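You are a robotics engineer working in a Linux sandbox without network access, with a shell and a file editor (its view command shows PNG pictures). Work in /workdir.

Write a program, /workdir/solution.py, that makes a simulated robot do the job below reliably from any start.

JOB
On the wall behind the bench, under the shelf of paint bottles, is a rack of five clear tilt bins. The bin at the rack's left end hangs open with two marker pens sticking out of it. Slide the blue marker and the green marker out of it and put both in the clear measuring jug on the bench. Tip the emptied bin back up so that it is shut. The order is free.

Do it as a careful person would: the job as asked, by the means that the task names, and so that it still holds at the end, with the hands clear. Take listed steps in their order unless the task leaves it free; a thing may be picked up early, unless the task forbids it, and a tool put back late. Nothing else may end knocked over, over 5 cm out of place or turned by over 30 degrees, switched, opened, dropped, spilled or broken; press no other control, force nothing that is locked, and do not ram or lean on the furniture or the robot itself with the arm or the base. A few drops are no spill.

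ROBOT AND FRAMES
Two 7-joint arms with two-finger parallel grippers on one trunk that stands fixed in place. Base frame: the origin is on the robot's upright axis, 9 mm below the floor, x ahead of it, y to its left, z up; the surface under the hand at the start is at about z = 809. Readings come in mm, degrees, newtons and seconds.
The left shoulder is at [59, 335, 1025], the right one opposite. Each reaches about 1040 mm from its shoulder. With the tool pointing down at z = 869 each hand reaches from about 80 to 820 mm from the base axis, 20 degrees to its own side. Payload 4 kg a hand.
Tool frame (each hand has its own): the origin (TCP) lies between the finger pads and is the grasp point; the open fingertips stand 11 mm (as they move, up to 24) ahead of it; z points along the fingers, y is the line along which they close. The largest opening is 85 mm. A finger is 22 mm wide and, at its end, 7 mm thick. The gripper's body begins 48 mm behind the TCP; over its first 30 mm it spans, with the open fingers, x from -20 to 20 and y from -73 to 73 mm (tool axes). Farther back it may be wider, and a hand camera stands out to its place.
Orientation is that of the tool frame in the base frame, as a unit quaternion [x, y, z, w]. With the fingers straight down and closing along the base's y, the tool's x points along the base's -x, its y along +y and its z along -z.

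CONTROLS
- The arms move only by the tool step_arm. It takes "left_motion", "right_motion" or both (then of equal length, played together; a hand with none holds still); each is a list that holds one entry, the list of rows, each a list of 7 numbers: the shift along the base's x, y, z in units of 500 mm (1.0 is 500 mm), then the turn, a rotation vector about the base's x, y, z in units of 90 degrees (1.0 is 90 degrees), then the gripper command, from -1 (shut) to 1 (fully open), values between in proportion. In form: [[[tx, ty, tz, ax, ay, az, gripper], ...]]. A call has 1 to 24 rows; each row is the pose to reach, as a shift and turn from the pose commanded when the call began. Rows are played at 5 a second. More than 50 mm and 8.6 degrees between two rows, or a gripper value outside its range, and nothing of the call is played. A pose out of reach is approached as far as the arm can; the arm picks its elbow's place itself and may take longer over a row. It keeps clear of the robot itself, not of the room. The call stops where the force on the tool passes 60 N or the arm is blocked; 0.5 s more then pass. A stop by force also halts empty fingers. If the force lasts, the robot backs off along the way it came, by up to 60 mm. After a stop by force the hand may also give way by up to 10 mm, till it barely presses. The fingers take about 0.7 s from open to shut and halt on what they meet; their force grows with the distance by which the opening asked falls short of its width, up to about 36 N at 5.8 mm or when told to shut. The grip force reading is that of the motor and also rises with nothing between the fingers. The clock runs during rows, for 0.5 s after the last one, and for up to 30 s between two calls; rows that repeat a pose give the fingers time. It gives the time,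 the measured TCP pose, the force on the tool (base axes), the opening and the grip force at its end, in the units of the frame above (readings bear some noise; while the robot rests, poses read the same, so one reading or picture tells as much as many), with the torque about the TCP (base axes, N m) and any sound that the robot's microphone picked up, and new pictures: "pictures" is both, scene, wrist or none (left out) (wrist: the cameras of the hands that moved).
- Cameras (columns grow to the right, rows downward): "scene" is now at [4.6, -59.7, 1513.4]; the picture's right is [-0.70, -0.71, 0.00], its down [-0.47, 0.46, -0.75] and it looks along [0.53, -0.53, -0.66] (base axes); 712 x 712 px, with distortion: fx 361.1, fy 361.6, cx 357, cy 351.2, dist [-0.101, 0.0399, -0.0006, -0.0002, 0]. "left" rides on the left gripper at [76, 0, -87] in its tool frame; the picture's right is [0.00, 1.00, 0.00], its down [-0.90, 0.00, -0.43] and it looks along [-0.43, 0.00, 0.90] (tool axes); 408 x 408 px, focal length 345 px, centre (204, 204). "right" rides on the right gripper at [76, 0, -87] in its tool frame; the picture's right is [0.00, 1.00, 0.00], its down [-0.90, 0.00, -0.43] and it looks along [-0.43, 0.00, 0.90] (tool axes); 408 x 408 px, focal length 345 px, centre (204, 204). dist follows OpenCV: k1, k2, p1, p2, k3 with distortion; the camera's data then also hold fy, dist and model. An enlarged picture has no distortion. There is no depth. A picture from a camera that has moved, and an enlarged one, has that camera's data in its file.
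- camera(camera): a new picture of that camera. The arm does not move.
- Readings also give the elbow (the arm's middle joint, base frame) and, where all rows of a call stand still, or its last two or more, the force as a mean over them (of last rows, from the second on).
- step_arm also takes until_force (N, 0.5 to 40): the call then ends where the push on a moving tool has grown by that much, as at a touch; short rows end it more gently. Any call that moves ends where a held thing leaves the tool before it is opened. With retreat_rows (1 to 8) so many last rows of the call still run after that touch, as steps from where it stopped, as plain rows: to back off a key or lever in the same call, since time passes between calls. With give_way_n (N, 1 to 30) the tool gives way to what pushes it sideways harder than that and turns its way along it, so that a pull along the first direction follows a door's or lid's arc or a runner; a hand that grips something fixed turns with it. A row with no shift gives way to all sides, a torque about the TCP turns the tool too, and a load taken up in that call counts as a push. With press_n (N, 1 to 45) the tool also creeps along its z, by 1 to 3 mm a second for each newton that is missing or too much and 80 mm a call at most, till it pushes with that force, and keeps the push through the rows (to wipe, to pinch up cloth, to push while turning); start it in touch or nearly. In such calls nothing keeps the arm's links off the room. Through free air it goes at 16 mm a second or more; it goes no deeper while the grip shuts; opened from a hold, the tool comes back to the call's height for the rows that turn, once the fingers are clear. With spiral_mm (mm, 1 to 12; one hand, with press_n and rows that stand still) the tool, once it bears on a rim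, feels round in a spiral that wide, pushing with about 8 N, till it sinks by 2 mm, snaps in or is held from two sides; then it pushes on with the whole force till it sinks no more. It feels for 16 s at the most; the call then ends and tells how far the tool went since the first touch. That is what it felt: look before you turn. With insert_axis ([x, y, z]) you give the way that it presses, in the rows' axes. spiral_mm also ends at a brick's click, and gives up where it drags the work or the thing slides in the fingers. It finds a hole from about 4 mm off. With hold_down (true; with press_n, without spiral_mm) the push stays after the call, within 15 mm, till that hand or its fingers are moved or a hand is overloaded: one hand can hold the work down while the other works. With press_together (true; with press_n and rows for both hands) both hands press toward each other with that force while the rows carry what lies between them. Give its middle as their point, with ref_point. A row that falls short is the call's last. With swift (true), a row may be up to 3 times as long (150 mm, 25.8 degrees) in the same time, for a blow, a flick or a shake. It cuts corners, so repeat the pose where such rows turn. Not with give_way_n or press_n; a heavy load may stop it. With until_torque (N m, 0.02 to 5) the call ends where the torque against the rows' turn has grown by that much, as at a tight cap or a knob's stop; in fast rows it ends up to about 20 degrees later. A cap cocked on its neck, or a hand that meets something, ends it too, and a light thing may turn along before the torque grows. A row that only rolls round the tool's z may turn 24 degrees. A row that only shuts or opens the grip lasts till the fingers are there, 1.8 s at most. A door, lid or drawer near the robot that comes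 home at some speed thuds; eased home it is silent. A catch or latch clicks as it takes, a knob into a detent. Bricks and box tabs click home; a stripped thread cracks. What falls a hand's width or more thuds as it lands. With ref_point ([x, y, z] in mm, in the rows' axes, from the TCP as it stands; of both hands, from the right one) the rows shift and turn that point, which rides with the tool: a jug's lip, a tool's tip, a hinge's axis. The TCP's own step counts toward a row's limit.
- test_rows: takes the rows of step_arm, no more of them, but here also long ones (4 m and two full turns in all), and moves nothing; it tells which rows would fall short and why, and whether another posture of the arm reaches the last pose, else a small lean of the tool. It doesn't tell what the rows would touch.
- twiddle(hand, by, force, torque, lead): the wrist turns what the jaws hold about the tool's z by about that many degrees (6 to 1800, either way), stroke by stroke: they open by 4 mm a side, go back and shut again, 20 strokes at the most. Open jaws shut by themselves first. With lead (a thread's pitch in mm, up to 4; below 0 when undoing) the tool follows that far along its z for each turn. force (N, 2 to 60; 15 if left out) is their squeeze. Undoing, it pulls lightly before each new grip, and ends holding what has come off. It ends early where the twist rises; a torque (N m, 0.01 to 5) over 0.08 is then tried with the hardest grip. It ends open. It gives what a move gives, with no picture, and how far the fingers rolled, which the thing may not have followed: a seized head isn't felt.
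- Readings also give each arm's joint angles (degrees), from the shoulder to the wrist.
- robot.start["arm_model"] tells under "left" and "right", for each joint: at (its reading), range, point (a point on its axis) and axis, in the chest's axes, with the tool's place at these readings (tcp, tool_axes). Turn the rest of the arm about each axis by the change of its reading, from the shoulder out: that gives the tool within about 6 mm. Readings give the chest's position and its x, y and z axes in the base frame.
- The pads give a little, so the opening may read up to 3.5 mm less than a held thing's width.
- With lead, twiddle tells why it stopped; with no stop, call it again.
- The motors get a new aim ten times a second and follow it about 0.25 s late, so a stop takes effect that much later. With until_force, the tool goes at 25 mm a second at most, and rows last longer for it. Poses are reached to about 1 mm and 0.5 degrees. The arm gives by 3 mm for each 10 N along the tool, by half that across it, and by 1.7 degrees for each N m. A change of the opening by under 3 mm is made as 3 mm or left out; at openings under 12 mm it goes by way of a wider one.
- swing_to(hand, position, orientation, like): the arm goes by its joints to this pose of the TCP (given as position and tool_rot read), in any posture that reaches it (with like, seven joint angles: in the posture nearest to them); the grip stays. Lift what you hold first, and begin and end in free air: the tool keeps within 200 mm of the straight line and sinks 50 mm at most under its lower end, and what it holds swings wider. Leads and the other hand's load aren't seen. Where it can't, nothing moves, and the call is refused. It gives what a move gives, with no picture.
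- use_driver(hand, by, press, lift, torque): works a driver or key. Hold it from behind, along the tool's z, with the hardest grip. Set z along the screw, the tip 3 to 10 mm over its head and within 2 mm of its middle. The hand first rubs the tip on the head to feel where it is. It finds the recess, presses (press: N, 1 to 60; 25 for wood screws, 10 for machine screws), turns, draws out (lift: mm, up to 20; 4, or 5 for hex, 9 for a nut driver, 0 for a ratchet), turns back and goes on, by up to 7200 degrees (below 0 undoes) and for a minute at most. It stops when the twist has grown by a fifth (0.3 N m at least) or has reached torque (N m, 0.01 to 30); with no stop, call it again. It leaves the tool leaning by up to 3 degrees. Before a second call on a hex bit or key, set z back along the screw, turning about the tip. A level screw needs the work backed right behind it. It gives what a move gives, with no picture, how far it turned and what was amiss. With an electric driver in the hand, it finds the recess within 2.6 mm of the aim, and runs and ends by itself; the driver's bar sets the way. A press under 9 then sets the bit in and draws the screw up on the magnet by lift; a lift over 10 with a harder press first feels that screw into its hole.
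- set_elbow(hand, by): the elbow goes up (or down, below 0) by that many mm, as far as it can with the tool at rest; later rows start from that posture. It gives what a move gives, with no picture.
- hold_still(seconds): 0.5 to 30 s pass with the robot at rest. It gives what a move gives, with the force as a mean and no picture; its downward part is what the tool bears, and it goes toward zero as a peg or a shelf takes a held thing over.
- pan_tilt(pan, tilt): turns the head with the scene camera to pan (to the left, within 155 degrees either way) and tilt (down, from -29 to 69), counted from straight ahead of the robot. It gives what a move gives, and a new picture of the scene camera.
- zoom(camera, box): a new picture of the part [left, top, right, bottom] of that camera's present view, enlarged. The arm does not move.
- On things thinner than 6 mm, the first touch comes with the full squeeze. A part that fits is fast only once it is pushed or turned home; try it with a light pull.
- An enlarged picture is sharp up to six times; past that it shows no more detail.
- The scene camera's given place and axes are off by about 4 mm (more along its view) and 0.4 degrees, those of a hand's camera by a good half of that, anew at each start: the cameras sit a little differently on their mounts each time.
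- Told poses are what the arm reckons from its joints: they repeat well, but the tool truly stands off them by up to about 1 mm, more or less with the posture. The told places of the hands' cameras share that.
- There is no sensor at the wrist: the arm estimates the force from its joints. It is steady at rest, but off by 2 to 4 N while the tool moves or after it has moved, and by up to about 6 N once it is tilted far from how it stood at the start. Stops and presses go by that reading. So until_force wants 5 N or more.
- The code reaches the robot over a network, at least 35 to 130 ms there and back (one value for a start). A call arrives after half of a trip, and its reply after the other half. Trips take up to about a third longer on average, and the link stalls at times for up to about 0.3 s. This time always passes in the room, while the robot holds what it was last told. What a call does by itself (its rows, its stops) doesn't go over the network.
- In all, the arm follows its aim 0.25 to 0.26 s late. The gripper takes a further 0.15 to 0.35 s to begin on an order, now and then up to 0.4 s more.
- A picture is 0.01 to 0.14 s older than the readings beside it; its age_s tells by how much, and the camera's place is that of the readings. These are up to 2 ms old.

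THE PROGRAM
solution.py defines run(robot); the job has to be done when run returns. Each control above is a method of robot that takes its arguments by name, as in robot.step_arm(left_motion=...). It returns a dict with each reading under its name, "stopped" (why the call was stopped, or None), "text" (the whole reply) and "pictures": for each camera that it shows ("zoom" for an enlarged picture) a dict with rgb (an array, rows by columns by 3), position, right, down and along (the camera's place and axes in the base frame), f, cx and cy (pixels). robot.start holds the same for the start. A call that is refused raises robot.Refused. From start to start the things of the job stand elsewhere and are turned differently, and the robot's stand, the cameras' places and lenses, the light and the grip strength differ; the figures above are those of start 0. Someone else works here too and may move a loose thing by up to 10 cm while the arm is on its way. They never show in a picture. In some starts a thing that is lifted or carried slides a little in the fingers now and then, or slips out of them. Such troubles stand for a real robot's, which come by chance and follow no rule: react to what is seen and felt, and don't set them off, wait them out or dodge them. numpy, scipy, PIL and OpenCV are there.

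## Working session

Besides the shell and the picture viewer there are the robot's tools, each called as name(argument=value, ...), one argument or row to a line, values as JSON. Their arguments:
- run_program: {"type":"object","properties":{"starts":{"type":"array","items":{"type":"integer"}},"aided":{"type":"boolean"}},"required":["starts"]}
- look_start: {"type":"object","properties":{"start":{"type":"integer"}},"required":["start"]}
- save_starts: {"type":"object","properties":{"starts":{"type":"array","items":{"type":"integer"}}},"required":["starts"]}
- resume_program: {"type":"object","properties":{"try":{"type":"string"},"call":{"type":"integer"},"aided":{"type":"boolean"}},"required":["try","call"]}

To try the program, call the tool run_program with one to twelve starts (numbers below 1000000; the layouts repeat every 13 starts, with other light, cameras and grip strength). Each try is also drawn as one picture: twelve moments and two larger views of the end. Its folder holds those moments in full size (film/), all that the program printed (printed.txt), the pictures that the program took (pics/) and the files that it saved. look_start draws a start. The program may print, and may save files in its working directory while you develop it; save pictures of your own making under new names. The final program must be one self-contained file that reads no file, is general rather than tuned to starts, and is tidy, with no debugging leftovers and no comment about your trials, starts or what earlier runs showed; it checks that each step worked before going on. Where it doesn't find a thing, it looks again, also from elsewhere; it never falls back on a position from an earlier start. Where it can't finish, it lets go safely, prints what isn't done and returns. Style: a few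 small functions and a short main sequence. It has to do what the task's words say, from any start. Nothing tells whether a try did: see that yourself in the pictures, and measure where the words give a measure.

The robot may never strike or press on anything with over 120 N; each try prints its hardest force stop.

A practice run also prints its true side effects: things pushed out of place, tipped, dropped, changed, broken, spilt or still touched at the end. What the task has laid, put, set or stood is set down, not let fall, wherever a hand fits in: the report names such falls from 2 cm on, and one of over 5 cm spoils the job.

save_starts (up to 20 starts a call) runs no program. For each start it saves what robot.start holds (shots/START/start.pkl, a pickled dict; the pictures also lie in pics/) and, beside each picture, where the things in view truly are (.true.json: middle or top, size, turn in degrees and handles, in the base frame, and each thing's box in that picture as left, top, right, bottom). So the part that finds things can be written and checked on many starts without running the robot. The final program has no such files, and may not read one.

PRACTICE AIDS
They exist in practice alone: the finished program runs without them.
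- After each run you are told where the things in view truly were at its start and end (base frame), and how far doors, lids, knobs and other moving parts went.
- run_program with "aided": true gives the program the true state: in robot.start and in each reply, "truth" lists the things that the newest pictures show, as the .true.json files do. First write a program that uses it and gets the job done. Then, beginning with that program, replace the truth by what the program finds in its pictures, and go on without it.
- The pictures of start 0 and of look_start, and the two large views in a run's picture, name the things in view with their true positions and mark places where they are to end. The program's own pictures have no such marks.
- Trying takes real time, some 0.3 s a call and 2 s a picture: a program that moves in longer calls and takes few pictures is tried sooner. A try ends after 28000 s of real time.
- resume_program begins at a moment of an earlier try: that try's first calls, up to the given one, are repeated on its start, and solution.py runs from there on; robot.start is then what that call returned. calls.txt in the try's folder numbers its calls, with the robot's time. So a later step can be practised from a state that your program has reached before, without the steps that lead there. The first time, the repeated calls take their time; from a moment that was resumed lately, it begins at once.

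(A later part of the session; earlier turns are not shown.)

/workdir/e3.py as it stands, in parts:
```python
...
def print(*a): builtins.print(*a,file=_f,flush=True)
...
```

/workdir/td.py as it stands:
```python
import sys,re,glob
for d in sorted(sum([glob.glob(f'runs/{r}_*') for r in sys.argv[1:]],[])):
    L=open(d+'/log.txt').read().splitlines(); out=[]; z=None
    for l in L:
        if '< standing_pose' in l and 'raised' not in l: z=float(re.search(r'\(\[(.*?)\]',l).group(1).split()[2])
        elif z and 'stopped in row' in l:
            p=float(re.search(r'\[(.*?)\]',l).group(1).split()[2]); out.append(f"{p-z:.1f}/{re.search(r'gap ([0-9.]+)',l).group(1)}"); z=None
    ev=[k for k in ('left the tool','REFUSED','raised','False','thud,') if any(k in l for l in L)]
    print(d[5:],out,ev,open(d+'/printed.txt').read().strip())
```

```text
truly, at the end (base frame, mm): marker pen middle [420.0, -421.0, 876.0], turned 48.0 degrees; measuring jug middle [415.0, -405.0, 880.0], turned 122.0 degrees; marker pen middle [427.0, -442.0, 883.0], turned 36.0 degrees; first confetti bin middle [833.0, -392.0, 1149.0], turned to -0.0 degrees (shut 0.0, open 38.0); glitter jar middle [830.0, -389.0, 1392.0], turned -102.0 degrees; mica jar middle [847.0, -491.0, 1140.0], turned -104.0 degrees; glitter jar middle [832.0, -452.0, 1392.0], turned -107.0 degrees; first mica bin middle [839.0, -516.0, 1149.0], turned to -0.0 degrees (shut 0.0, open 38.0); mica jar middle [850.0, -541.0, 1140.0], turned -90.0 degrees; glitter jar middle [838.0, -515.0, 1392.0], turned -99.0 degrees; acrylic paint bottle middle [825.0, -283.0, 1417.0], turned -86.0 degrees; acrylic paint bottle middle [822.0, -239.0, 1417.0], turned -75.0 degrees; glitter jar middle [840.0, -576.0, 1392.0], turned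 -91.0 degrees; acrylic paint bottle middle [819.0, -192.0, 1417.0], turned -92.0 degrees; flock jar middle [854.0, -616.0, 1140.0], turned -95.0 degrees; drying cabinet door middle [568.0, -509.0, 928.0], turned to 0.0 degrees (shut 0.0, open 115.0)
truly, parts that move: first confetti bin turns from 0 (shut) to 38 (open) degrees: 38 at the start, -0 to 38 on the way, -0 at the end; drying cabinet door turns from 0 (shut) to 115 (open) degrees: 0 at the start, 0 to 0 on the way, 0 at the end; mug press clamp lever turns from 0 (shut) to 50 (open) degrees: 0 at the start, 0 to 0 on the way, 0 at the end; heat press top platen turns from 0 (shut) to 62 (open) degrees: -0.8 at the start, -0.8 to -0.8 on the way, -0.8 at the end; mug press power switch turns from 0 (shut) to 40 (open) degrees: -0 at the start, -0 to -0 on the way, -0 at the end; heat press heat dial turns from 0 (shut) to 180 (open) degrees: 0 at the start, 0 to 0 on the way, 0 at the end; first mica bin turns from 0 (shut) to 38 (open) degrees: -0 at the start, -0 to -0 on the way, -0 at the end; first flock bin turns from 0 (shut) to 38 (open) degrees: -0 at the start, -0 to -0 on the way, -0 at the end

start 304: the program ran to its end; ended at 109 s after 67 calls; force stops 0; side effects: none; picture: runs/023_start304/film.png
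truly, at the start (base frame, mm): marker pen middle [607.0, -709.0, 1178.0], turned -43.0 degrees; measuring jug middle [261.0, -442.0, 882.0], turned -29.0 degrees; marker pen middle [573.0, -746.0, 1178.0], turned -43.0 degrees; first confetti bin middle [616.0, -751.0, 1157.0], turned to 38.0 degrees (shut 0.0, open 38.0); drying cabinet start key middle [247.0, -800.0, 909.0], slid to -0.0 (shut 0.0, open 4.0); drying cabinet door middle [368.0, -662.0, 930.0], turned to 0.0 degrees (shut 0.0, open 115.0); wet watercolor card middle [157.0, -557.0, 810.0], turned -133.0 degrees; drying cabinet middle [446.0, -782.0, 929.0], turned -133.0 degrees; filled resin mold middle [-41.0, -770.0, 815.0], turned -44.0 degrees; first flock bin middle [467.0, -954.0, 1151.0], turned to -0.0 degrees (shut 0.0, open 38.0); flock jar middle [490.0, -942.0, 1142.0], turned -140.0 degrees; flock jar middle [456.0, -978.0, 1142.0], turned -154.0 degrees; first mica bin middle [552.0, -862.0, 1151.0], turned to -0.0 degrees (shut 0.0, open 38.0); mica jar middle [541.0, -887.0, 1142.0], turned -136.0 degrees; mica jar middle [575.0, -850.0, 1142.0], turned -150.0 degrees
truly, at the end (base frame, mm): marker pen middle [251.0, -430.0, 878.0], turned -151.0 degrees; measuring jug middle [261.0, -441.0, 882.0], turned -29.0 degrees; marker pen middle [228.0, -418.0, 885.0], turned -161.0 degrees; first confetti bin middle [637.0, -771.0, 1151.0], turned to -0.0 degrees (shut 0.0, open 38.0); glitter jar middle [636.0, -767.0, 1394.0], turned -148.0 degrees; first mica bin middle [552.0, -862.0, 1151.0], turned to -0.0 degrees (shut 0.0, open 38.0); mica jar middle [575.0, -850.0, 1142.0], turned -150.0 degrees; glitter jar middle [593.0, -812.0, 1394.0], turned -153.0 degrees; mica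 jar middle [541.0, -887.0, 1142.0], turned -136.0 degrees; glitter jar middle [552.0, -860.0, 1394.0], turned -144.0 degrees; acrylic paint bottle middle [709.0, -690.0, 1419.0], turned -132.0 degrees; acrylic paint bottle middle [739.0, -656.0, 1419.0], turned -121.0 degrees; glitter jar middle [509.0, -904.0, 1394.0], turned -137.0 degrees; flock jar middle [490.0, -942.0, 1142.0], turned -140.0 degrees; drying cabinet door middle [368.0, -662.0, 930.0], turned to 0.0 degrees (shut 0.0, open 115.0); acrylic paint bottle middle [771.0, -622.0, 1419.0], turned -138.0 degrees
truly, parts that move: first confetti bin turns from 0 (shut) to 38 (open) degrees: 38 at the start, -0 to 38 on the way, -0 at the end; drying cabinet start key slides from 0 (shut) to 4 (open) mm: -0 at the start, -0 to -0 on the way, -0 at the end; drying cabinet door turns from 0 (shut) to 115 (open) degrees: 0 at the start, 0 to 0 on the way, 0 at the end; first flock bin turns from 0 (shut) to 38 (open) degrees: -0 at the start, -0 to -0 on the way, -0 at the end; first mica bin turns from 0 (shut) to 38 (open) degrees: -0 at the start, -0 to -0 on the way, -0 at the end; first sand bin turns from 0 (shut) to 38 (open) degrees: -0 at the start, -0 to -0 on the way, -0 at the end; mug press clamp lever turns from 0 (shut) to 50 (open) degrees: 0 at the start, 0 to 0 on the way, 0 at the end; mug press power switch turns from 0 (shut) to 40 (open) degrees: -0 at the start, -0 to -0 on the way, -0 at the end

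start 305: the program ran to its end; ended at 112 s after 68 calls; force stops 0; side effects: none; picture: runs/023_start305/film.png
truly, at the start (base frame, mm): marker pen middle [826.0, 46.0, 1163.0], turned -4.0 degrees; measuring jug middle [472.0, 70.0, 866.0], turned 85.0 degrees; marker pen middle [823.0, -4.0, 1163.0], turned -4.0 degrees; first confetti bin middle [860.0, 19.0, 1142.0], turned to 38.0 degrees (shut 0.0, open 38.0); wrapped mug blank middle [414.0, 387.0, 842.0], turned -94.0 degrees; filled resin mold middle [364.0, -411.0, 800.0], turned -4.0 degrees; drying cabinet start key middle [605.0, -253.0, 894.0], slid to -0.0 (shut 0.0, open 4.0); misprinted card middle [403.0, 217.0, 795.0], turned -94.0 degrees; filled resin mold middle [357.0, -511.0, 800.0], turned -10.0 degrees; misprinted card middle [421.0, 517.0, 795.0], turned -94.0 degrees; wet watercolor card middle [382.0, -122.0, 795.0], turned -93.0 degrees; drying cabinet door middle [612.0, -69.0, 915.0], turned to 0.0 degrees (shut 0.0, open 115.0); battery pack middle [449.0, -657.0, 825.0], turned -84.0 degrees
truly, at the end (base frame, mm): marker pen middle [468.0, 53.0, 863.0], turned 15.0 degrees; measuring jug middle [472.0, 70.0, 866.0], turned 85.0 degrees; marker pen middle [465.0, 32.0, 868.0], turned 3.0 degrees; first confetti bin middle [888.0, 17.0, 1136.0], turned to -0.0 degrees (shut 0.0, open 38.0); glitter jar middle [886.0, 19.0, 1379.0], turned -108.0 degrees; mica jar middle [891.0, -84.0, 1126.0], turned -110.0 degrees; first mica bin middle [881.0, -108.0, 1136.0], turned to -0.0 degrees (shut 0.0, open 38.0); glitter jar middle [881.0, -43.0, 1379.0], turned -114.0 degrees; mica jar middle [888.0, -133.0, 1126.0], turned -96.0 degrees; glitter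 jar middle [879.0, -106.0, 1379.0], turned -105.0 degrees; acrylic paint bottle middle [893.0, 125.0, 1404.0], turned -93.0 degrees; acrylic paint bottle middle [895.0, 170.0, 1404.0], turned -82.0 degrees; glitter jar middle [874.0, -167.0, 1379.0], turned -98.0 degrees; acrylic paint bottle middle [898.0, 216.0, 1404.0], turned -99.0 degrees; flock jar middle [883.0, -208.0, 1126.0], turned -101.0 degrees; drying cabinet door middle [612.0, -69.0, 915.0], turned to 0.0 degrees (shut 0.0, open 115.0)
truly, parts that move: first confetti bin turns from 0 (shut) to 38 (open) degrees: 38 at the start, -0 to 38 on the way, -0 at the end; drying cabinet start key slides from 0 (shut) to 4 (open) mm: -0 at the start, -0 to -0 on the way, -0 at the end; drying cabinet door turns from 0 (shut) to 115 (open) degrees: 0 at the start, 0 to 0 on the way, 0 at the end; first mica bin turns from 0 (shut) to 38 (open) degrees: -0 at the start, -0 to -0 on the way, -0 at the end; first flock bin turns from 0 (shut) to 38 (open) degrees: -0 at the start, -0 to -0 on the way, -0 at the end; mug press clamp lever turns from 0 (shut) to 50 (open) degrees: 0 at the start, 0 to 0 on the way, 0 at the end; mug press power switch turns from 0 (shut) to 40 (open) degrees: -0 at the start, -0 to -0 on the way, -0 at the end

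start 306: the program ran to its end; ended at 106 s after 67 calls; force stops 0; side effects: none; picture: runs/023_start306/film.png
truly, at the start (base frame, mm): marker pen middle [885.0, -422.0, 1177.0], turned 6.0 degrees; measuring jug middle [588.0, -308.0, 881.0], turned 108.0 degrees; marker pen middle [890.0, -471.0, 1177.0], turned 6.0 degrees; first confetti bin middle [923.0, -443.0, 1157.0], turned to 38.0 degrees (shut 0.0, open 38.0); coaster blank middle [377.0, 306.0, 811.0], turned 7.0 degrees; misprinted card middle [440.0, -321.0, 809.0], turned -84.0 degrees; wrapped mug blank middle [423.0, -151.0, 857.0], turned -84.0 degrees; coaster blank middle [392.0, 157.0, 811.0], turned 3.0 degrees; heat press top platen middle [677.0, 276.0, 912.0], turned to -0.8 degrees (shut 0.0, open 62.0); drying cabinet door middle [692.0, -570.0, 929.0], turned to 0.0 degrees (shut 0.0, open 115.0); heat press heat dial middle [683.0, 106.0, 906.0], turned to 0.0 degrees (shut 0.0, open 180.0); misprinted card middle [410.0, -22.0, 809.0], turned -84.0 degrees
truly, at the end (base frame, mm): marker pen middle [588.0, -321.0, 878.0], turned 20.0 degrees; measuring jug middle [588.0, -309.0, 881.0], turned 108.0 degrees; marker pen middle [584.0, -344.0, 884.0], turned 6.0 degrees; first confetti bin middle [951.0, -440.0, 1150.0], turned to -0.0 degrees (shut 0.0, open 38.0); glitter jar middle [949.0, -438.0, 1394.0], turned -99.0 degrees; mica jar middle [970.0, -539.0, 1141.0], turned -101.0 degrees; first mica bin middle [964.0, -564.0, 1150.0], turned to -0.0 degrees (shut 0.0, open 38.0); glitter jar middle [953.0, -501.0, 1394.0], turned -105.0 degrees; mica jar middle [975.0, -588.0, 1141.0], turned -87.0 degrees; glitter jar middle [962.0,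 -563.0, 1394.0], turned -96.0 degrees; acrylic paint bottle middle [938.0, -332.0, 1419.0], turned -84.0 degrees; acrylic paint bottle middle [933.0, -288.0, 1419.0], turned -72.0 degrees; coaster blank middle [377.0, 306.0, 811.0], turned 7.0 degrees; glitter jar middle [967.0, -624.0, 1394.0], turned -89.0 degrees; acrylic paint bottle middle [929.0, -242.0, 1419.0], turned -90.0 degrees; flock jar middle [983.0, -663.0, 1141.0], turned -92.0 degrees
truly, parts that move: first confetti bin turns from 0 (shut) to 38 (open) degrees: 38 at the start, -0 to 38 on the way, -0 at the end; heat press top platen turns from 0 (shut) to 62 (open) degrees: -0.8 at the start, -0.8 to -0.8 on the way, -0.8 at the end; drying cabinet door turns from 0 (shut) to 115 (open) degrees: 0 at the start, 0 to 0 on the way, 0 at the end; heat press heat dial turns from 0 (shut) to 180 (open) degrees: 0 at the start, 0 to 0 on the way, 0 at the end; first mica bin turns from 0 (shut) to 38 (open) degrees: -0 at the start, -0 to -0 on the way, -0 at the end; first flock bin turns from 0 (shut) to 38 (open) degrees: -0 at the start, -0 to -0 on the way, -0 at the end; mug press clamp lever turns from 0 (shut) to 50 (open) degrees: 0 at the start, 0 to 0 on the way, 0 at the end; mug press power switch turns from 0 (shut) to 40 (open) degrees: -0 at the start, -0 to -0 on the way, -0 at the end

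start 307: the program ran to its end; ended at 107 s after 67 calls; force stops 0; side effects: none; picture: runs/023_start307/film.png
truly, at the start (base frame, mm): marker pen middle [882.0, 328.0, 1168.0], turned 2.0 degrees; measuring jug middle [497.0, 280.0, 871.0], turned 116.0 degrees; marker pen middle [883.0, 278.0, 1168.0], turned 2.0 degrees; first confetti bin middle [918.0, 304.0, 1147.0], turned to 38.0 degrees (shut 0.0, open 38.0); filled resin mold middle [467.0, -270.0, 805.0], turned -4.0 degrees; misprinted card middle [444.0, 460.0, 800.0], turned -88.0 degrees; battery pack middle [571.0, -407.0, 830.0], turned -78.0 degrees; filled resin mold middle [464.0, -170.0, 805.0], turned 1.0 degrees; drying cabinet door middle [679.0, 194.0, 920.0], turned to 0.0 degrees (shut 0.0, open 115.0); wet watercolor card middle [455.0, 120.0, 800.0], turned -88.0 degrees; wrapped mug blank middle [439.0, 630.0, 847.0], turned -88.0 degrees; striped paper sheet middle [383.0, -633.0, 799.0], its own corners [[278.0, -700.0, 799.0], [477.0, -715.0, 799.0], [488.0, -565.0, 799.0], [289.0, -551.0, 799.0]], 100% lying open
truly, at the end (base frame, mm): marker pen middle [500.0, 265.0, 868.0], turned 1.0 degrees; measuring jug middle [497.0, 280.0, 871.0], turned 116.0 degrees; marker pen middle [499.0, 243.0, 874.0], turned 8.0 degrees; first confetti bin middle [946.0, 305.0, 1141.0], turned to -0.0 degrees (shut 0.0, open 38.0); glitter jar middle [944.0, 307.0, 1384.0], turned -103.0 degrees; mica jar middle [958.0, 205.0, 1131.0], turned -105.0 degrees; first mica bin middle [950.0, 180.0, 1141.0], turned to -0.0 degrees (shut 0.0, open 38.0); glitter jar middle [944.0, 245.0, 1384.0], turned -108.0 degrees; mica jar middle [960.0, 155.0, 1131.0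], turned -91.0 degrees; glitter jar middle [949.0, 182.0, 1384.0], turned -100.0 degrees; acrylic paint bottle middle [941.0, 414.0, 1409.0], turned -87.0 degrees; acrylic paint bottle middle [939.0, 458.0, 1409.0], turned -76.0 degrees; glitter jar middle [949.0, 121.0, 1384.0], turned -93.0 degrees; flock jar middle [962.0, 80.0, 1131.0], turned -96.0 degrees; drying cabinet door middle [679.0, 194.0, 920.0], turned to 0.0 degrees (shut 0.0, open 115.0); acrylic paint bottle middle [937.0, 505.0, 1409.0], turned -94.0 degrees
truly, parts that move: first confetti bin turns from 0 (shut) to 38 (open) degrees: 38 at the start, -0 to 38 on the way, -0 at the end; drying cabinet door turns from 0 (shut) to 115 (open) degrees: 0 at the start, 0 to 0 on the way, 0 at the end; first mica bin turns from 0 (shut) to 38 (open) degrees: -0 at the start, -0 to -0 on the way, -0 at the end; first flock bin turns from 0 (shut) to 38 (open) degrees: -0 at the start, -0 to -0 on the way, -0 at the end; drying cabinet start key slides from 0 (shut) to 4 (open) mm: -0 at the start, -0 to -0 on the way, -0 at the end; mug press clamp lever turns from 0 (shut) to 50 (open) degrees: 0 at the start, 0 to 0 on the way, 0 at the end; mug press power switch turns from 0 (shut) to 40 (open) degrees: -0 at the start, -0 to -0 on the way, -0 at the end

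start 308: the program ran to its end; ended at 115 s after 68 calls; force stops 0; side effects: none; picture: runs/023_start308/film.png
truly, at the start (base frame, mm): marker pen middle [868.0, -419.0, 1165.0], turned -7.0 degrees; measuring jug middle [581.0, -234.0, 869.0], turned 101.0 degrees; marker pen middle [862.0, -468.0, 1165.0], turned -7.0 degrees; first confetti bin middle [901.0, -448.0, 1144.0], turned to 38.0 degrees (shut 0.0, open 38.0); misprinted card middle [455.0, -224.0, 797.0], turned -97.0 degrees; coaster blank middle [510.0, 252.0, 798.0], turned -9.0 degrees; coaster blank middle [527.0, 401.0, 798.0], turned -6.0 degrees; drying cabinet door middle [648.0, -522.0, 917.0], turned to 0.0 degrees (shut 0.0, open 115.0); wet watercolor card middle [415.0, -562.0, 797.0], turned -97.0 degrees; wrapped mug blank middle [475.0, -56.0, 844.0], turned -97.0 degrees; misprinted card middle [489.0, 74.0, 797.0], turned -97.0 degrees
truly, at the end (base frame, mm): marker pen middle [578.0, -238.0, 866.0], turned 4.0 degrees; measuring jug middle [581.0, -234.0, 869.0], turned 101.0 degrees; marker pen middle [569.0, -262.0, 871.0], turned -3.0 degrees; first confetti bin middle [929.0, -451.0, 1138.0], turned to -0.0 degrees (shut 0.0, open 38.0); glitter jar middle [927.0, -448.0, 1381.0], turned -112.0 degrees; first mica bin middle [914.0, -575.0, 1138.0], turned to -0.0 degrees (shut 0.0, open 38.0); mica jar middle [926.0, -551.0, 1129.0], turned -113.0 degrees; glitter jar middle [918.0, -510.0, 1381.0], turned -117.0 degrees; mica jar middle [920.0, -601.0, 1129.0], turned -99.0 degrees; glitter jar middle [913.0, -573.0, 1381.0], turned -108.0 degrees; acrylic paint bottle middle [939.0, -343.0, 1406.0], turned -96.0 degrees; acrylic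 paint bottle middle [943.0, -298.0, 1406.0], turned -85.0 degrees; glitter jar middle [905.0, -634.0, 1381.0], turned -101.0 degrees; flock jar middle [912.0, -675.0, 1129.0], turned -104.0 degrees; drying cabinet door middle [648.0, -522.0, 917.0], turned to 0.0 degrees (shut 0.0, open 115.0); acrylic paint bottle middle [949.0, -252.0, 1406.0], turned -102.0 degrees
truly, parts that move: first confetti bin turns from 0 (shut) to 38 (open) degrees: 38 at the start, -0 to 38 on the way, -0 at the end; drying cabinet door turns from 0 (shut) to 115 (open) degrees: 0 at the start, 0 to 0 on the way, 0 at the end; first mica bin turns from 0 (shut) to 38 (open) degrees: -0 at the start, -0 to -0 on the way, -0 at the end; first flock bin turns from 0 (shut) to 38 (open) degrees: -0 at the start, -0 to -0 on the way, -0 at the end; mug press clamp lever turns from 0 (shut) to 50 (open) degrees: 0 at the start, 0 to 0 on the way, 0 at the end; mug press power switch turns from 0 (shut) to 40 (open) degrees: -0 at the start, -0 to -0 on the way, -0 at the end; mug press heater jaw slides from 0 (shut) to 5 (open) mm: -0 at the start, -0 to -0 on the way, -0 at the end; mug press draw bar slides from 0 (shut) to 16 (open) mm: 0 at the start, 0 to 0 on the way, 0 at the end

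start 309: the program ran to its end; ended at 104 s after 67 calls; force stops 0; side effects: none; picture: runs/023_start309/film.png
truly, at the start (base frame, mm): marker pen middle [628.0, -689.0, 1160.0], turned -45.0 degrees; measuring jug middle [362.0, -502.0, 863.0], turned 146.0 degrees; marker pen middle [593.0, -724.0, 1160.0], turned -45.0 degrees; first confetti bin middle [636.0, -732.0, 1139.0], turned to 38.0 degrees (shut 0.0, open 38.0); misprinted card middle [422.0, -281.0, 792.0], turned -135.0 degrees; drying cabinet door middle [391.0, -634.0, 912.0], turned to 0.0 degrees (shut 0.0, open 115.0); wrapped mug blank middle [542.0, -161.0, 839.0], turned -135.0 degrees; mug press clamp lever middle [731.0, -509.0, 966.0], turned to 0.0 degrees (shut 0.0, open 50.0); wet watercolor card middle [183.0, -523.0, 792.0], turned -135.0 degrees
truly, at the end (base frame, mm): marker pen middle [374.0, -506.0, 860.0], turned -57.0 degrees; measuring jug middle [362.0, -502.0, 863.0], turned 146.0 degrees; marker pen middle [346.0, -517.0, 866.0], turned -128.0 degrees; first confetti bin middle [656.0, -752.0, 1133.0], turned to -0.0 degrees (shut 0.0, open 38.0); glitter jar middle [656.0, -748.0, 1376.0], turned -150.0 degrees; mica jar middle [592.0, -829.0, 1123.0], turned -151.0 degrees; first mica bin middle [568.0, -840.0, 1133.0], turned to -0.0 degrees (shut 0.0, open 38.0); glitter jar middle [611.0, -792.0, 1376.0], turned -155.0 degrees; mica jar middle [557.0, -864.0, 1123.0], turned -138.0 degrees; glitter jar middle [568.0, -838.0, 1376.0], turned -146.0 degrees; acrylic paint bottle middle [731.0, -673.0, 1401.0], turned -134.0 degrees; acrylic paint bottle middle [762.0, -640.0, 1401.0], turned -123.0 degrees; glitter jar middle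 [524.0, -881.0, 1376.0], turned -139.0 degrees; flock jar middle [504.0, -918.0, 1123.0], turned -142.0 degrees; drying cabinet door middle [391.0, -634.0, 912.0], turned to 0.0 degrees (shut 0.0, open 115.0); acrylic paint bottle middle [794.0, -608.0, 1401.0], turned -140.0 degrees
truly, parts that move: first confetti bin turns from 0 (shut) to 38 (open) degrees: 38 at the start, -0 to 38 on the way, -0 at the end; drying cabinet door turns from 0 (shut) to 115 (open) degrees: 0 at the start, 0 to 0 on the way, 0 at the end; mug press clamp lever turns from 0 (shut) to 50 (open) degrees: 0 at the start, 0 to 0 on the way, 0 at the end; drying cabinet start key slides from 0 (shut) to 4 (open) mm: -0 at the start, -0 to -0 on the way, -0 at the end; first sand bin turns from 0 (shut) to 38 (open) degrees: -0 at the start, -0 to -0 on the way, -0 at the end; first flock bin turns from 0 (shut) to 38 (open) degrees: -0 at the start, -0 to -0 on the way, -0 at the end; first chalk bin turns from 0 (shut) to 38 (open) degrees: -0 at the start, -0 to -0 on the way, -0 at the end; first mica bin turns from 0 (shut) to 38 (open) degrees: -0 at the start, -0 to -0 on the way, -0 at the end

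start 310: the program ran to its end; ended at 98 s after 67 calls; force stops 0; side effects: none; picture: runs/023_start310/film.png
truly, at the start (base frame, mm): marker pen middle [649.0, -634.0, 1171.0], turned -43.0 degrees; measuring jug middle [410.0, -417.0, 875.0], turned 61.0 degrees; marker pen middle [614.0, -671.0, 1171.0], turned -43.0 degrees; first confetti bin middle [657.0, -677.0, 1150.0], turned to 38.0 degrees (shut 0.0, open 38.0); drying cabinet start key middle [288.0, -723.0, 902.0], slid to -0.0 (shut 0.0, open 4.0); drying cabinet door middle [410.0, -586.0, 923.0], turned to 0.0 degrees (shut 0.0, open 115.0); filled resin mold middle [1.0, -691.0, 808.0], turned -44.0 degrees; drying cabinet middle [488.0, -706.0, 922.0], turned -133.0 degrees; wet watercolor card middle [199.0, -479.0, 803.0], turned -133.0 degrees; first sand bin middle [421.0, -969.0, 1144.0], turned to -0.0 degrees (shut 0.0, open 38.0); first flock bin middle [507.0, -878.0, 1144.0], turned to -0.0 degrees (shut 0.0, open 38.0); filled resin mold middle [-68.0, -763.0, 808.0], turned -50.0 degrees; resin lamp start key middle [204.0, -992.0, 896.0], slid to -0.0 (shut 0.0, open 4.0); sand jar middle [445.0, -957.0, 1135.0], turned -135.0 degrees; flock jar middle [496.0, -903.0, 1135.0], turned -154.0 degrees; sand jar middle [410.0, -994.0, 1135.0], turned -113.0 degrees
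truly, at the end (base frame, mm): marker pen middle [402.0, -425.0, 871.0], turned -41.0 degrees; measuring jug middle [410.0, -417.0, 875.0], turned 61.0 degrees; marker pen middle [384.0, -437.0, 874.0], turned -54.0 degrees; first confetti bin middle [678.0, -696.0, 1144.0], turned to -0.0 degrees (shut 0.0, open 38.0); glitter jar middle [678.0, -693.0, 1387.0], turned -148.0 degrees; glitter jar middle [634.0, -738.0, 1387.0], turned -154.0 degrees; first mica bin middle [592.0, -787.0, 1144.0], turned to -0.0 degrees (shut 0.0, open 38.0); mica jar middle [616.0, -775.0, 1135.0], turned -150.0 degrees; glitter jar middle [592.0, -785.0, 1387.0], turned -145.0 degrees; mica jar middle [582.0, -812.0, 1135.0], turned -136.0 degrees; acrylic paint bottle middle [751.0, -616.0, 1412.0], turned -133.0 degrees; acrylic paint bottle middle [781.0, -583.0, 1412.0], turned -121.0 degrees; glitter jar middle [550.0, -829.0, 1387.0], turned -138.0 degrees; flock jar middle [530.0, -866.0, 1135.0], turned -141.0 degrees; drying cabinet door middle [410.0, -586.0, 923.0], turned to 0.0 degrees (shut 0.0, open 115.0); acrylic paint bottle middle [813.0, -549.0, 1412.0], turned -139.0 degrees
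truly, parts that move: first confetti bin turns from 0 (shut) to 38 (open) degrees: 38 at the start, -0 to 38 on the way, -0 at the end; drying cabinet start key slides from 0 (shut) to 4 (open) mm: -0 at the start, -0 to -0 on the way, -0 at the end; drying cabinet door turns from 0 (shut) to 115 (open) degrees: 0 at the start, 0 to 0 on the way, 0 at the end; first sand bin turns from 0 (shut) to 38 (open) degrees: -0 at the start, -0 to -0 on the way, -0 at the end; first flock bin turns from 0 (shut) to 38 (open) degrees: -0 at the start, -0 to -0 on the way, -0 at the end; resin lamp start key slides from 0 (shut) to 4 (open) mm: -0 at the start, -0 to -0 on the way, -0 at the end; first chalk bin turns from 0 (shut) to 38 (open) degrees: -0 at the start, -0 to -0 on the way, -0 at the end; first mica bin turns from 0 (shut) to 38 (open) degrees: -0 at the start, -0 to -0 on the way, -0 at the end

start 311: the program ran to its end; ended at 100 s after 67 calls; force stops 0; side effects: none; picture: runs/023_start311/film.png
truly, at the start (base frame, mm): marker pen middle [690.0, -654.0, 1160.0], turned -7.0 degrees; measuring jug middle [406.0, -463.0, 864.0], turned -118.0 degrees; marker pen middle [684.0, -704.0, 1160.0], turned -7.0 degrees; first confetti bin middle [722.0, -683.0, 1139.0], turned to 38.0 degrees (shut 0.0, open 38.0); heat press top platen middle [637.0, 72.0, 895.0], turned to -0.8 degrees (shut 0.0, open 62.0); acrylic paint bottle middle [831.0, 13.0, 1401.0], turned -94.0 degrees; heat press middle [680.0, 19.0, 856.0], turned -97.0 degrees; acrylic paint bottle middle [825.0, -30.0, 1401.0], turned -88.0 degrees; heat press power switch middle [694.0, -86.0, 886.0], turned to -0.0 degrees (shut 0.0, open 40.0); acrylic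 paint bottle middle [818.0, -75.0, 1401.0], turned -90.0 degrees; wet watercolor card middle [237.0, -798.0, 792.0], turned -97.0 degrees; heat press plug middle [881.0, -128.0, 921.0], turned -97.0 degrees; heat press heat dial middle [606.0, -96.0, 889.0], turned to 0.0 degrees (shut 0.0, open 180.0); drying cabinet door middle [469.0, -758.0, 912.0], turned to 0.0 degrees (shut 0.0, open 115.0); acrylic paint bottle middle [813.0, -121.0, 1401.0], turned -95.0 degrees; misprinted card middle [276.0, -460.0, 792.0], turned -97.0 degrees
truly, at the end (base frame, mm): marker pen middle [399.0, -453.0, 865.0], turned 30.0 degrees; measuring jug middle [406.0, -463.0, 864.0], turned -118.0 degrees; marker pen middle [409.0, -472.0, 867.0], turned 27.0 degrees; first confetti bin middle [750.0, -687.0, 1133.0], turned to -0.0 degrees (shut 0.0, open 38.0); glitter jar middle [748.0, -684.0, 1376.0], turned -112.0 degrees; mica jar middle [748.0, -787.0, 1124.0], turned -113.0 degrees; first mica bin middle [736.0, -811.0, 1133.0], turned to -0.0 degrees (shut 0.0, open 38.0); glitter jar middle [739.0, -746.0, 1376.0], turned -117.0 degrees; heat press top platen middle [637.0, 72.0, 895.0], turned to -0.8 degrees (shut 0.0, open 62.0); mica jar middle [742.0, -837.0, 1124.0], turned -100.0 degrees; glitter jar middle [735.0, -809.0, 1376.0], turned -108.0 degrees; acrylic paint bottle middle [761.0, -578.0, 1401.0], turned -96.0 degrees; acrylic paint bottle middle [765.0, -534.0, 1401.0], turned -85.0 degrees; acrylic paint bottle middle [831.0, 13.0, 1401.0], turned -94.0 degrees; glitter jar middle [726.0, -870.0, 1376.0], turned -101.0 degrees; heat press middle [680.0, 19.0, 856.0], turned -97.0 degrees
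truly, parts that move: first confetti bin turns from 0 (shut) to 38 (open) degrees: 38 at the start, -0 to 38 on the way, -0 at the end; heat press top platen turns from 0 (shut) to 62 (open) degrees: -0.8 at the start, -0.8 to -0.8 on the way, -0.8 at the end; heat press power switch turns from 0 (shut) to 40 (open) degrees: -0 at the start, -0 to -0 on the way, -0 at the end; heat press heat dial turns from 0 (shut) to 180 (open) degrees: 0 at the start, 0 to 0 on the way, 0 at the end; drying cabinet door turns from 0 (shut) to 115 (open) degrees: 0 at the start, 0 to 0 on the way, 0 at the end; first mica bin turns from 0 (shut) to 38 (open) degrees: -0 at the start, -0 to -0 on the way, -0 at the end; mug press clamp lever turns from 0 (shut) to 50 (open) degrees: 0 at the start, 0 to 0 on the way, 0 at the end; mug press power switch turns from 0 (shut) to 40 (open) degrees: -0 at the start, -0 to -0 on the way, -0 at the end
```

```bash
cd /workdir && cmp main.py solution.py && echo same; ls runs/023_start302 runs/023_start302/film; cut -c1-200 runs/023_start302/calls.txt
```

```text
same
runs/023_start302:
calls.txt
film
film.png
pics
printed.txt
solution.py

runs/023_start302/film:
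00_0s.png
01_19s.png
02_20s.png
03_33s.png
04_43s.png
05_60s.png
06_66s.png
07_80s.png
08_86s.png
09_102s.png
10_109s.png
11_118s.png
1 9.0 s swing_to
2 18.6 s swing_to
3 19.9 s pan_tilt
4 20.1 s zoom
5 24.7 s step_arm
6 24.8 s camera
7 25.9 s step_arm
8 26.0 s camera
9 27.0 s step_arm
10 27.1 s camera
11 29.6 s step_arm
12 29.7 s camera
13 33.0 s step_arm
14 33.1 s camera
15 34.3 s step_arm
16 34.4 s camera
17 34.6 s test_rows
18 36.9 s step_arm
19 42.8 s step_arm
20 44.2 s step_arm
21 46.2 s step_arm
22 48.6 s step_arm
23 50.0 s step_arm
24 50.1 s camera
25 50.3 s test_rows
26 52.1 s step_arm
27 59.9 s step_arm
28 60.0 s camera
29 62.2 s step_arm
30 64.3 s step_arm
31 65.8 s step_arm
32 65.9 s camera
33 66.9 s step_arm
34 67.1 s camera
35 67.9 s step_arm
36 68.0 s camera
37 70.8 s step_arm
38 70.9 s camera
39 72.1 s step_arm
40 72.2 s camera
41 72.3 s test_rows
42 73.8 s step_arm
43 79.7 s step_arm
44 81.1 s step_arm
45 83.1 s step_arm
46 85.7 s step_arm
47 86.9 s step_arm
48 87.0 s camera
49 87.3 s test_rows
50 88.3 s step_arm
51 96.1 s step_arm
52 96.2 s camera
53 97.8 s step_arm
54 99.9 s step_arm
55 101.6 s step_arm
56 101.7 s camera
57 102.7 s step_arm
58 102.9 s camera
59 103.7 s step_arm
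60 103.8 s camera
61 106.0 s step_arm
62 106.1 s test_rows
63 108.7 s step_arm
64 109.5 s step_arm
65 115.1 s step_arm
66 116.4 s step_arm
67 117.6 s step_arm
68 117.7 s camera
```

View /workdir/runs/023_start302/film.png

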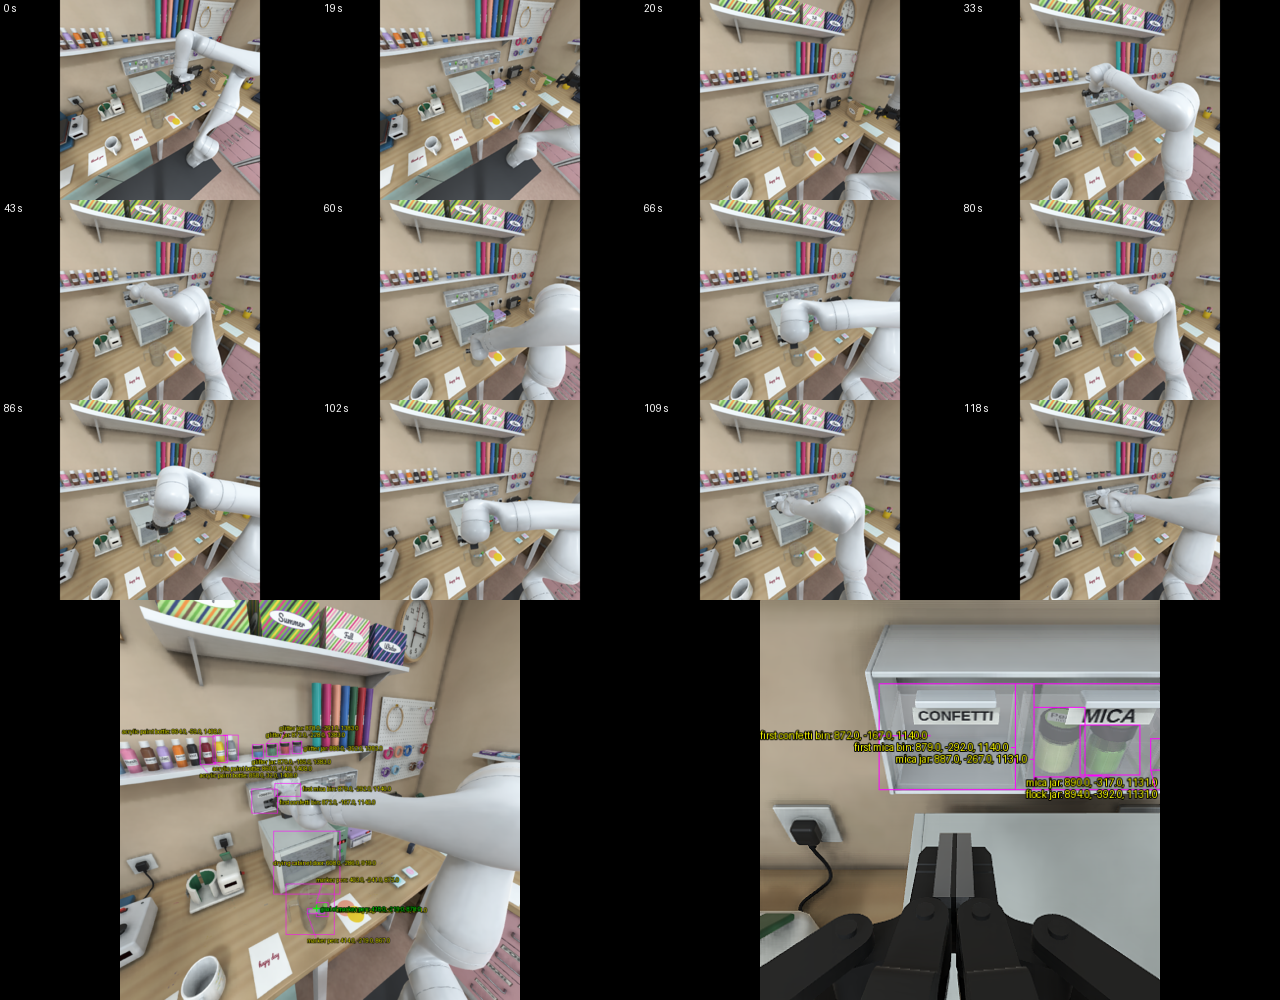

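```bash
cd /workdir && cp main.py main_v4.py && cat main.py wrap.py > solution.py
```

```text
(no output)
```

run_program(
  starts=[302],
)

```text
start 302: the program ran to its end; ended at 120 s after 68 calls; force stops 1, the hardest at 62 N; side effects: none; picture: runs/024_start302/film.png
truly, at the start (base frame, mm): marker pen middle [807.0, -146.0, 1167.0], turned 3.0 degrees; measuring jug middle [422.0, -205.0, 871.0], turned 75.0 degrees; marker pen middle [810.0, -196.0, 1167.0], turned 3.0 degrees; first confetti bin middle [844.0, -169.0, 1146.0], turned to 38.0 degrees (shut 0.0, open 38.0); drying cabinet door middle [608.0, -286.0, 919.0], turned to 0.0 degrees (shut 0.0, open 115.0); wet watercolor card middle [386.0, -366.0, 799.0], turned -87.0 degrees; misprinted card middle [349.0, 273.0, 799.0], turned -87.0 degrees; wrapped mug blank middle [357.0, 143.0, 846.0], turned -87.0 degrees; heat press heat dial middle [627.0, 389.0, 896.0], turned to 0.0 degrees (shut 0.0, open 180.0); coaster blank middle [338.0, 453.0, 800.0], turned 1.0 degrees; drying cabinet start key middle [624.0, -469.0, 898.0], slid to -0.0 (shut 0.0, open 4.0); heat press top platen middle [629.0, 560.0, 902.0], turned to -0.8 degrees (shut 0.0, open 62.0); heat press power switch middle [713.0, 414.0, 893.0], turned to -0.0 degrees (shut 0.0, open 40.0); coaster blank middle [329.0, 602.0, 800.0], turned 4.0 degrees; drying cabinet middle [748.0, -312.0, 918.0], turned -87.0 degrees
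truly, at the end (base frame, mm): marker pen middle [405.0, -209.0, 873.0], turned -22.0 degrees; measuring jug middle [422.0, -205.0, 871.0], turned 75.0 degrees; marker pen middle [401.0, -231.0, 874.0], turned -50.0 degrees; first confetti bin middle [872.0, -167.0, 1140.0], turned to -0.0 degrees (shut 0.0, open 38.0); glitter jar middle [870.0, -165.0, 1383.0], turned -102.0 degrees; first mica bin middle [879.0, -292.0, 1140.0], turned to -0.0 degrees (shut 0.0, open 38.0); mica jar middle [887.0, -267.0, 1131.0], turned -103.0 degrees; glitter jar middle [872.0, -228.0, 1383.0], turned -107.0 degrees; mica jar middle [890.0, -317.0, 1131.0], turned -90.0 degrees; glitter jar middle [878.0, -291.0, 1383.0], turned -98.0 degrees; acrylic paint bottle middle [864.0, -59.0, 1408.0], turned -86.0 degrees; acrylic paint bottle middle [860.0, -14.0, 1408.0], turned -75.0 degrees; glitter jar middle [880.0, -352.0, 1383.0], turned -91.0 degrees; flock jar middle [894.0, -392.0, 1131.0], turned -94.0 degrees; drying cabinet door middle [608.0, -286.0, 919.0], turned to 0.0 degrees (shut 0.0, open 115.0); acrylic paint bottle middle [858.0, 32.0, 1408.0], turned -92.0 degrees
truly, parts that move: first confetti bin turns from 0 (shut) to 38 (open) degrees: 38 at the start, -0 to 38 on the way, -0 at the end; drying cabinet door turns from 0 (shut) to 115 (open) degrees: 0 at the start, 0 to 0 on the way, 0 at the end; heat press heat dial turns from 0 (shut) to 180 (open) degrees: 0 at the start, 0 to 0 on the way, 0 at the end; drying cabinet start key slides from 0 (shut) to 4 (open) mm: -0 at the start, -0 to -0 on the way, -0 at the end; heat press top platen turns from 0 (shut) to 62 (open) degrees: -0.8 at the start, -0.8 to -0.8 on the way, -0.8 at the end; heat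 press power switch turns from 0 (shut) to 40 (open) degrees: -0 at the start, -0 to -0 on the way, -0 at the end; first mica bin turns from 0 (shut) to 38 (open) degrees: -0 at the start, -0 to -0 on the way, -0 at the end; first flock bin turns from 0 (shut) to 38 (open) degrees: -0 at the start, -0 to -0 on the way, -0 at the end
```

```bash
cd /workdir && cut -c1-330 runs/024_start302/log.txt | grep -v camera | sed -n 10,44p; python3 td.py 024
```

```text
  < caps_in_stereo ['green'] [array([ 768.9, -199.1, 1219.5])]
  < caps_in_bin [] {'blue': array([ 766.2, -149.6, 1219.6]), 'green': array([ 768.9, -199.1, 1219.5])}
  < find_rack [] (right[ 1. -1. -2.], Rack([ 848.8 -169.9 1102.3],3.1))
11 step_arm r 8 30.2 [ 395.7 -134.2 1208.8] J [ 72  -9  20  93  27  74 -51] F [1.5, -0.7, 2.7] gap 85.3  
  < jug_in [] [ 416.1 -218.2  798.3]
  < find_jug [] [ 416.1 -218.2  798.3]
13 step_arm r 8 32.9 [ 683.2 -144.2 1276.2] J [ 49  15  36  69   3  47 -16] F [-1.1, -1.0, -0.5] gap 85.3  
15 step_arm r 2 34.8 [ 684.8 -214.1 1277.7] J [41 11 34 74 -1 43 -6] F [-0.4, -0.3, -0.2] gap 85.3  
  < caps_in_stereo ['blue'] [array([ 766.9, -149.2, 1218.3])]
  < caps_in_bin [] {'blue': array([ 766.9, -149.2, 1218.3])}
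17 test_rows every row is in reach
18 step_arm r 2 36.5 [ 692.6 -153.1 1314.1] J [ 51  12  37  72   9  39 -20] F [-1.7, 0.7, -1.0] gap 40.3  
19 step_arm r 14 42.3 [ 772.6 -148.5 1211. ] J [ 41  24  33  76   0  23 -14] F [-2.3, -1.4, 0.7] gap 40.3  
20 step_arm r 2 43.8 [ 772.4 -148.6 1211. ] J [ 41  24  33  76   0  23 -14] F [-2.3, -1.3, 0.7] gap 17.6  
21 step_arm r 7 45.8 [ 692.4 -153.3 1314. ] J [ 52  13  38  73   9  38 -19] F [-0.3, -0.3, 0.5] gap 17.6  
  < take [] [-50.    0.1 123.1]
22 step_arm r 10 48.4 [ 349.1 -198.5 1208.6] J [ 77 -13  16  96  35  88 -75] F [-0.7, -0.7, 0.0] gap 17.6  
23 step_arm r 3 49.6 [ 349.  -198.  1127.2] J [ 76 -13  17 110  36  76 -83] F [-1.7, -0.1, 2.0] gap 17.6  
  < jug_in [] [ 416.1 -220.7  798.3]
25 test_rows every row is in reach
  < standing_pose [] ([ 419.7 -205.9  933.2], tool(-17,32))
26 step_arm r 2 51.0 [ 420.4 -205.5 1104.1] J [ 71  -6  27 110  34  63 -72] F [0.5, -0.7, 0.8] gap 17.6  
27 step_arm r 20 58.8 [ 419.2 -205.5  932.6] J [ 71  10  36 132  46  27 -93] F [-1.0, -1.3, 1.8] gap 17.6  stopped in row 19 (right hand): the force on the tool changed by as much as was asked; the commanded pose now lies on the row's line, as far along as the tool got
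  < jug_in [] [ 418.6 -218.2  798.3]
29 step_arm r 2 60.4 [ 419.2 -205.5  932.6] J [ 71  10  36 132  46  27 -93] F [-1.0, -1.2, 1.6] gap 32.4  
30 step_arm r 7 62.4 [ 419.8 -206.  1103.4] J [ 72  -7  28 110  34  63 -72] F [-0.3, -0.4, -0.9] gap 32.4  
  < stand_in_jug [] None
31 step_arm r 2 63.9 [ 359.6 -166.7 1128.5] J [ 80  -8  20 107  35  75 -84] F [1.6, -0.3, -0.1] gap 85.3  
33 step_arm r 2 65.1 [ 339.1 -234.  1127.8] J [ 77 -19  18 114  37  78 -83] F [0.0, 0.0, 0.6] gap 85.3  
  < caps_in_stereo ['blue'] [array([ 376.6, -206.9,  928.3])]
35 step_arm r 1 66.0 [ 349.1 -199.8 1128.1] J [ 79 -13  19 111  37  77 -84] F [-1.8, 0.1, 0.5] gap 85.3  
  < jug_in [] [ 416.1 -220.7  798.3]
  < is_in_jug ['blue'] True
  < move_marker ['blue'] True
37 step_arm r 10 69.7 [ 680.9 -144.4 1277.8] J [ 52  15  41  70   1  46 -15] F [-1.6, 0.0, 0.2] gap 85.3  
024_start302 ['-0.6/17.6', '4.4/15.1'] [] 
```

```bash
cd /workdir && cut -c1-420 runs/024_start302/log.txt | grep -v camera | sed -n '1,8p;45,100p' | grep -v '  <'; grep -l "60 N" runs/*/log.txt
```

```text
1 swing_to l 0 9.0 [ 241.5  695.3 1183.2] J [-64  -7  -4  94   6  64  -1] F [1.7, -2.8, -2.1] gap 85.3  stopped (left hand): the force on the tool passed its limit at 62 N (the readings are from after the stop); the commanded pose is now the measured one
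2 swing_to r 0 18.6 [ 167.9 -740.6 1174.5] J [ 41 -37  63  87  49  94 -43] F [-0.4, 1.2, 0.0] gap 85.3  
3 pan_tilt
4 zoom
5 step_arm r 19 24.7 [ 656.4 -171.7 1276.2] J [ 56  10  42  76   6  45 -17] F [-1.3, 0.1, -0.6] gap 85.3  
7 step_arm r 2 25.9 [ 689.6 -136.1 1275.7] J [ 52  17  40  68   1  46 -15] F [-0.3, -2.7, 0.1] gap 85.3  
9 step_arm r 2 27.8 [ 693.3 -203.7 1275.6] J [44 13 38 72 -3 44 -6] F [-0.6, -0.7, 0.9] gap 85.3  
39 step_arm r 2 71.5 [ 687.6 -212.8 1277.3] J [43 12 38 73 -4 44 -4] F [-1.2, -1.0, 1.2] gap 85.3  
41 test_rows every row is in reach
42 step_arm r 2 74.1 [ 694.1 -204.4 1315.7] J [47 10 40 75  1 36 -9] F [-1.4, 0.9, 0.2] gap 39.6  
43 step_arm r 14 80.1 [ 773.9 -198.3 1211.8] J [35 22 31 79 -9 21 -2] F [-2.0, -0.5, 1.9] gap 39.6  
44 step_arm r 2 81.5 [ 773.8 -198.3 1212. ] J [35 22 31 79 -9 21 -2] F [-2.2, -0.5, 2.1] gap 17.6  
45 step_arm r 7 83.5 [ 694.6 -203.5 1315. ] J [49 10 42 75  1 36 -9] F [-0.2, -1.0, -1.1] gap 15.5  
46 step_arm r 10 86.3 [ 348.8 -200.5 1208.6] J [ 76 -13  16  96  34  89 -75] F [-0.2, 2.0, 1.4] gap 15.5  
47 step_arm r 3 87.7 [ 349.4 -200.1 1128. ] J [ 73 -13  15 111  35  75 -82] F [-0.8, 1.2, 1.1] gap 15.1  
49 test_rows every row is in reach
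50 step_arm r 2 89.2 [ 410.2 -234.6 1103.6] J [ 71 -11  28 113  36  63 -72] F [0.7, 1.7, -0.5] gap 15.1  
51 step_arm r 20 96.9 [ 411.3 -234.   937.3] J [ 64   5  30 135  51  27 -95] F [-1.8, 0.3, 2.6] gap 15.1  stopped in row 19 (right hand): the force on the tool changed by as much as was asked; the commanded pose now lies on the row's line, as far along as the tool got
53 step_arm r 2 98.6 [ 411.3 -233.7  937.3] J [ 64   5  30 135  51  27 -95] F [-1.7, 0.3, 2.0] gap 32.0  
54 step_arm r 7 100.6 [ 409.9 -234.4 1103.6] J [ 65 -10  23 113  35  62 -71] F [-0.2, 1.4, -1.1] gap 32.0  
55 step_arm r 3 102.4 [ 359.3 -166.4 1127.8] J [ 72  -8  14 107  34  74 -82] F [-1.5, -1.0, 0.0] gap 85.3  
57 step_arm r 2 103.7 [ 338.5 -234.1 1127.9] J [ 71 -18  14 114  36  76 -81] F [1.1, 1.1, 1.0] gap 85.3  
59 step_arm r 1 104.6 [ 349.9 -199.5 1128.5] J [ 71 -12  13 110  35  75 -82] F [-0.4, -0.3, 0.0] gap 85.3  
61 step_arm r 2 106.7 [ 349.6 -200.  1128.5] J [ 71 -13  13 110  35  75 -82] F [-0.7, 0.2, -0.9] gap 0.0  
62 test_rows every row is in reach
63 step_arm r 10 109.6 [ 721.  -176.8 1151.7] J [ 50  19  41 100  52   1 -67] F [-1.6, -0.8, -0.4] gap 0.0  
64 step_arm r 1 110.4 [ 751.  -174.6 1152.5] J [ 41  22  32  95  51   2 -65] F [-1.4, 0.2, -0.5] gap 0.0  
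65 step_arm r 24 116.1 [ 819.2 -172.9 1177.1] J [ 20  28   6  78  44  13 -51] F [-5.6, 1.1, -0.3] gap 0.0 thud stopped in row 22 (right hand): the force on the tool changed by as much as was asked; the commanded pose now lies on the row's line, as far along as the tool got
66 step_arm r 3 118.1 [ 760.1 -175.1 1177.9] J [ 33  21  20  90  50   8 -61] F [-1.3, 0.5, -0.9] gap 0.0  
67 step_arm r 3 119.5 [ 659.  -180.2 1232.3] J [ 73   6  56 105  75  11 -85] F [-0.6, 0.7, -1.2] gap 0.0  
cpu 1.38949199
```

```bash
cd /workdir && cat > solution.py <<'E'
import numpy as np, cv2, pickle
def run(robot):
    print({k:v for k,v in robot.start.items() if k.startswith('left') or k in('stopped','heard')})
    ims=[];P=[]
    for pan,tilt in ((70,15),(30,15),(120,15)):
        p=robot.pan_tilt(pan=pan,tilt=tilt)['pictures']['scene']; ims.append(p['rgb']); P.append(p)
    ims.append(cv2.resize(robot.camera(camera='left')['pictures']['left']['rgb'],ims[0].shape[1::-1]))
    cv2.imwrite('around.png',np.vstack([np.hstack(ims[:2]),np.hstack(ims[2:])])[...,::-1]); pickle.dump(P,open('around.pkl','wb'))
E
```

```text
(no output)
```

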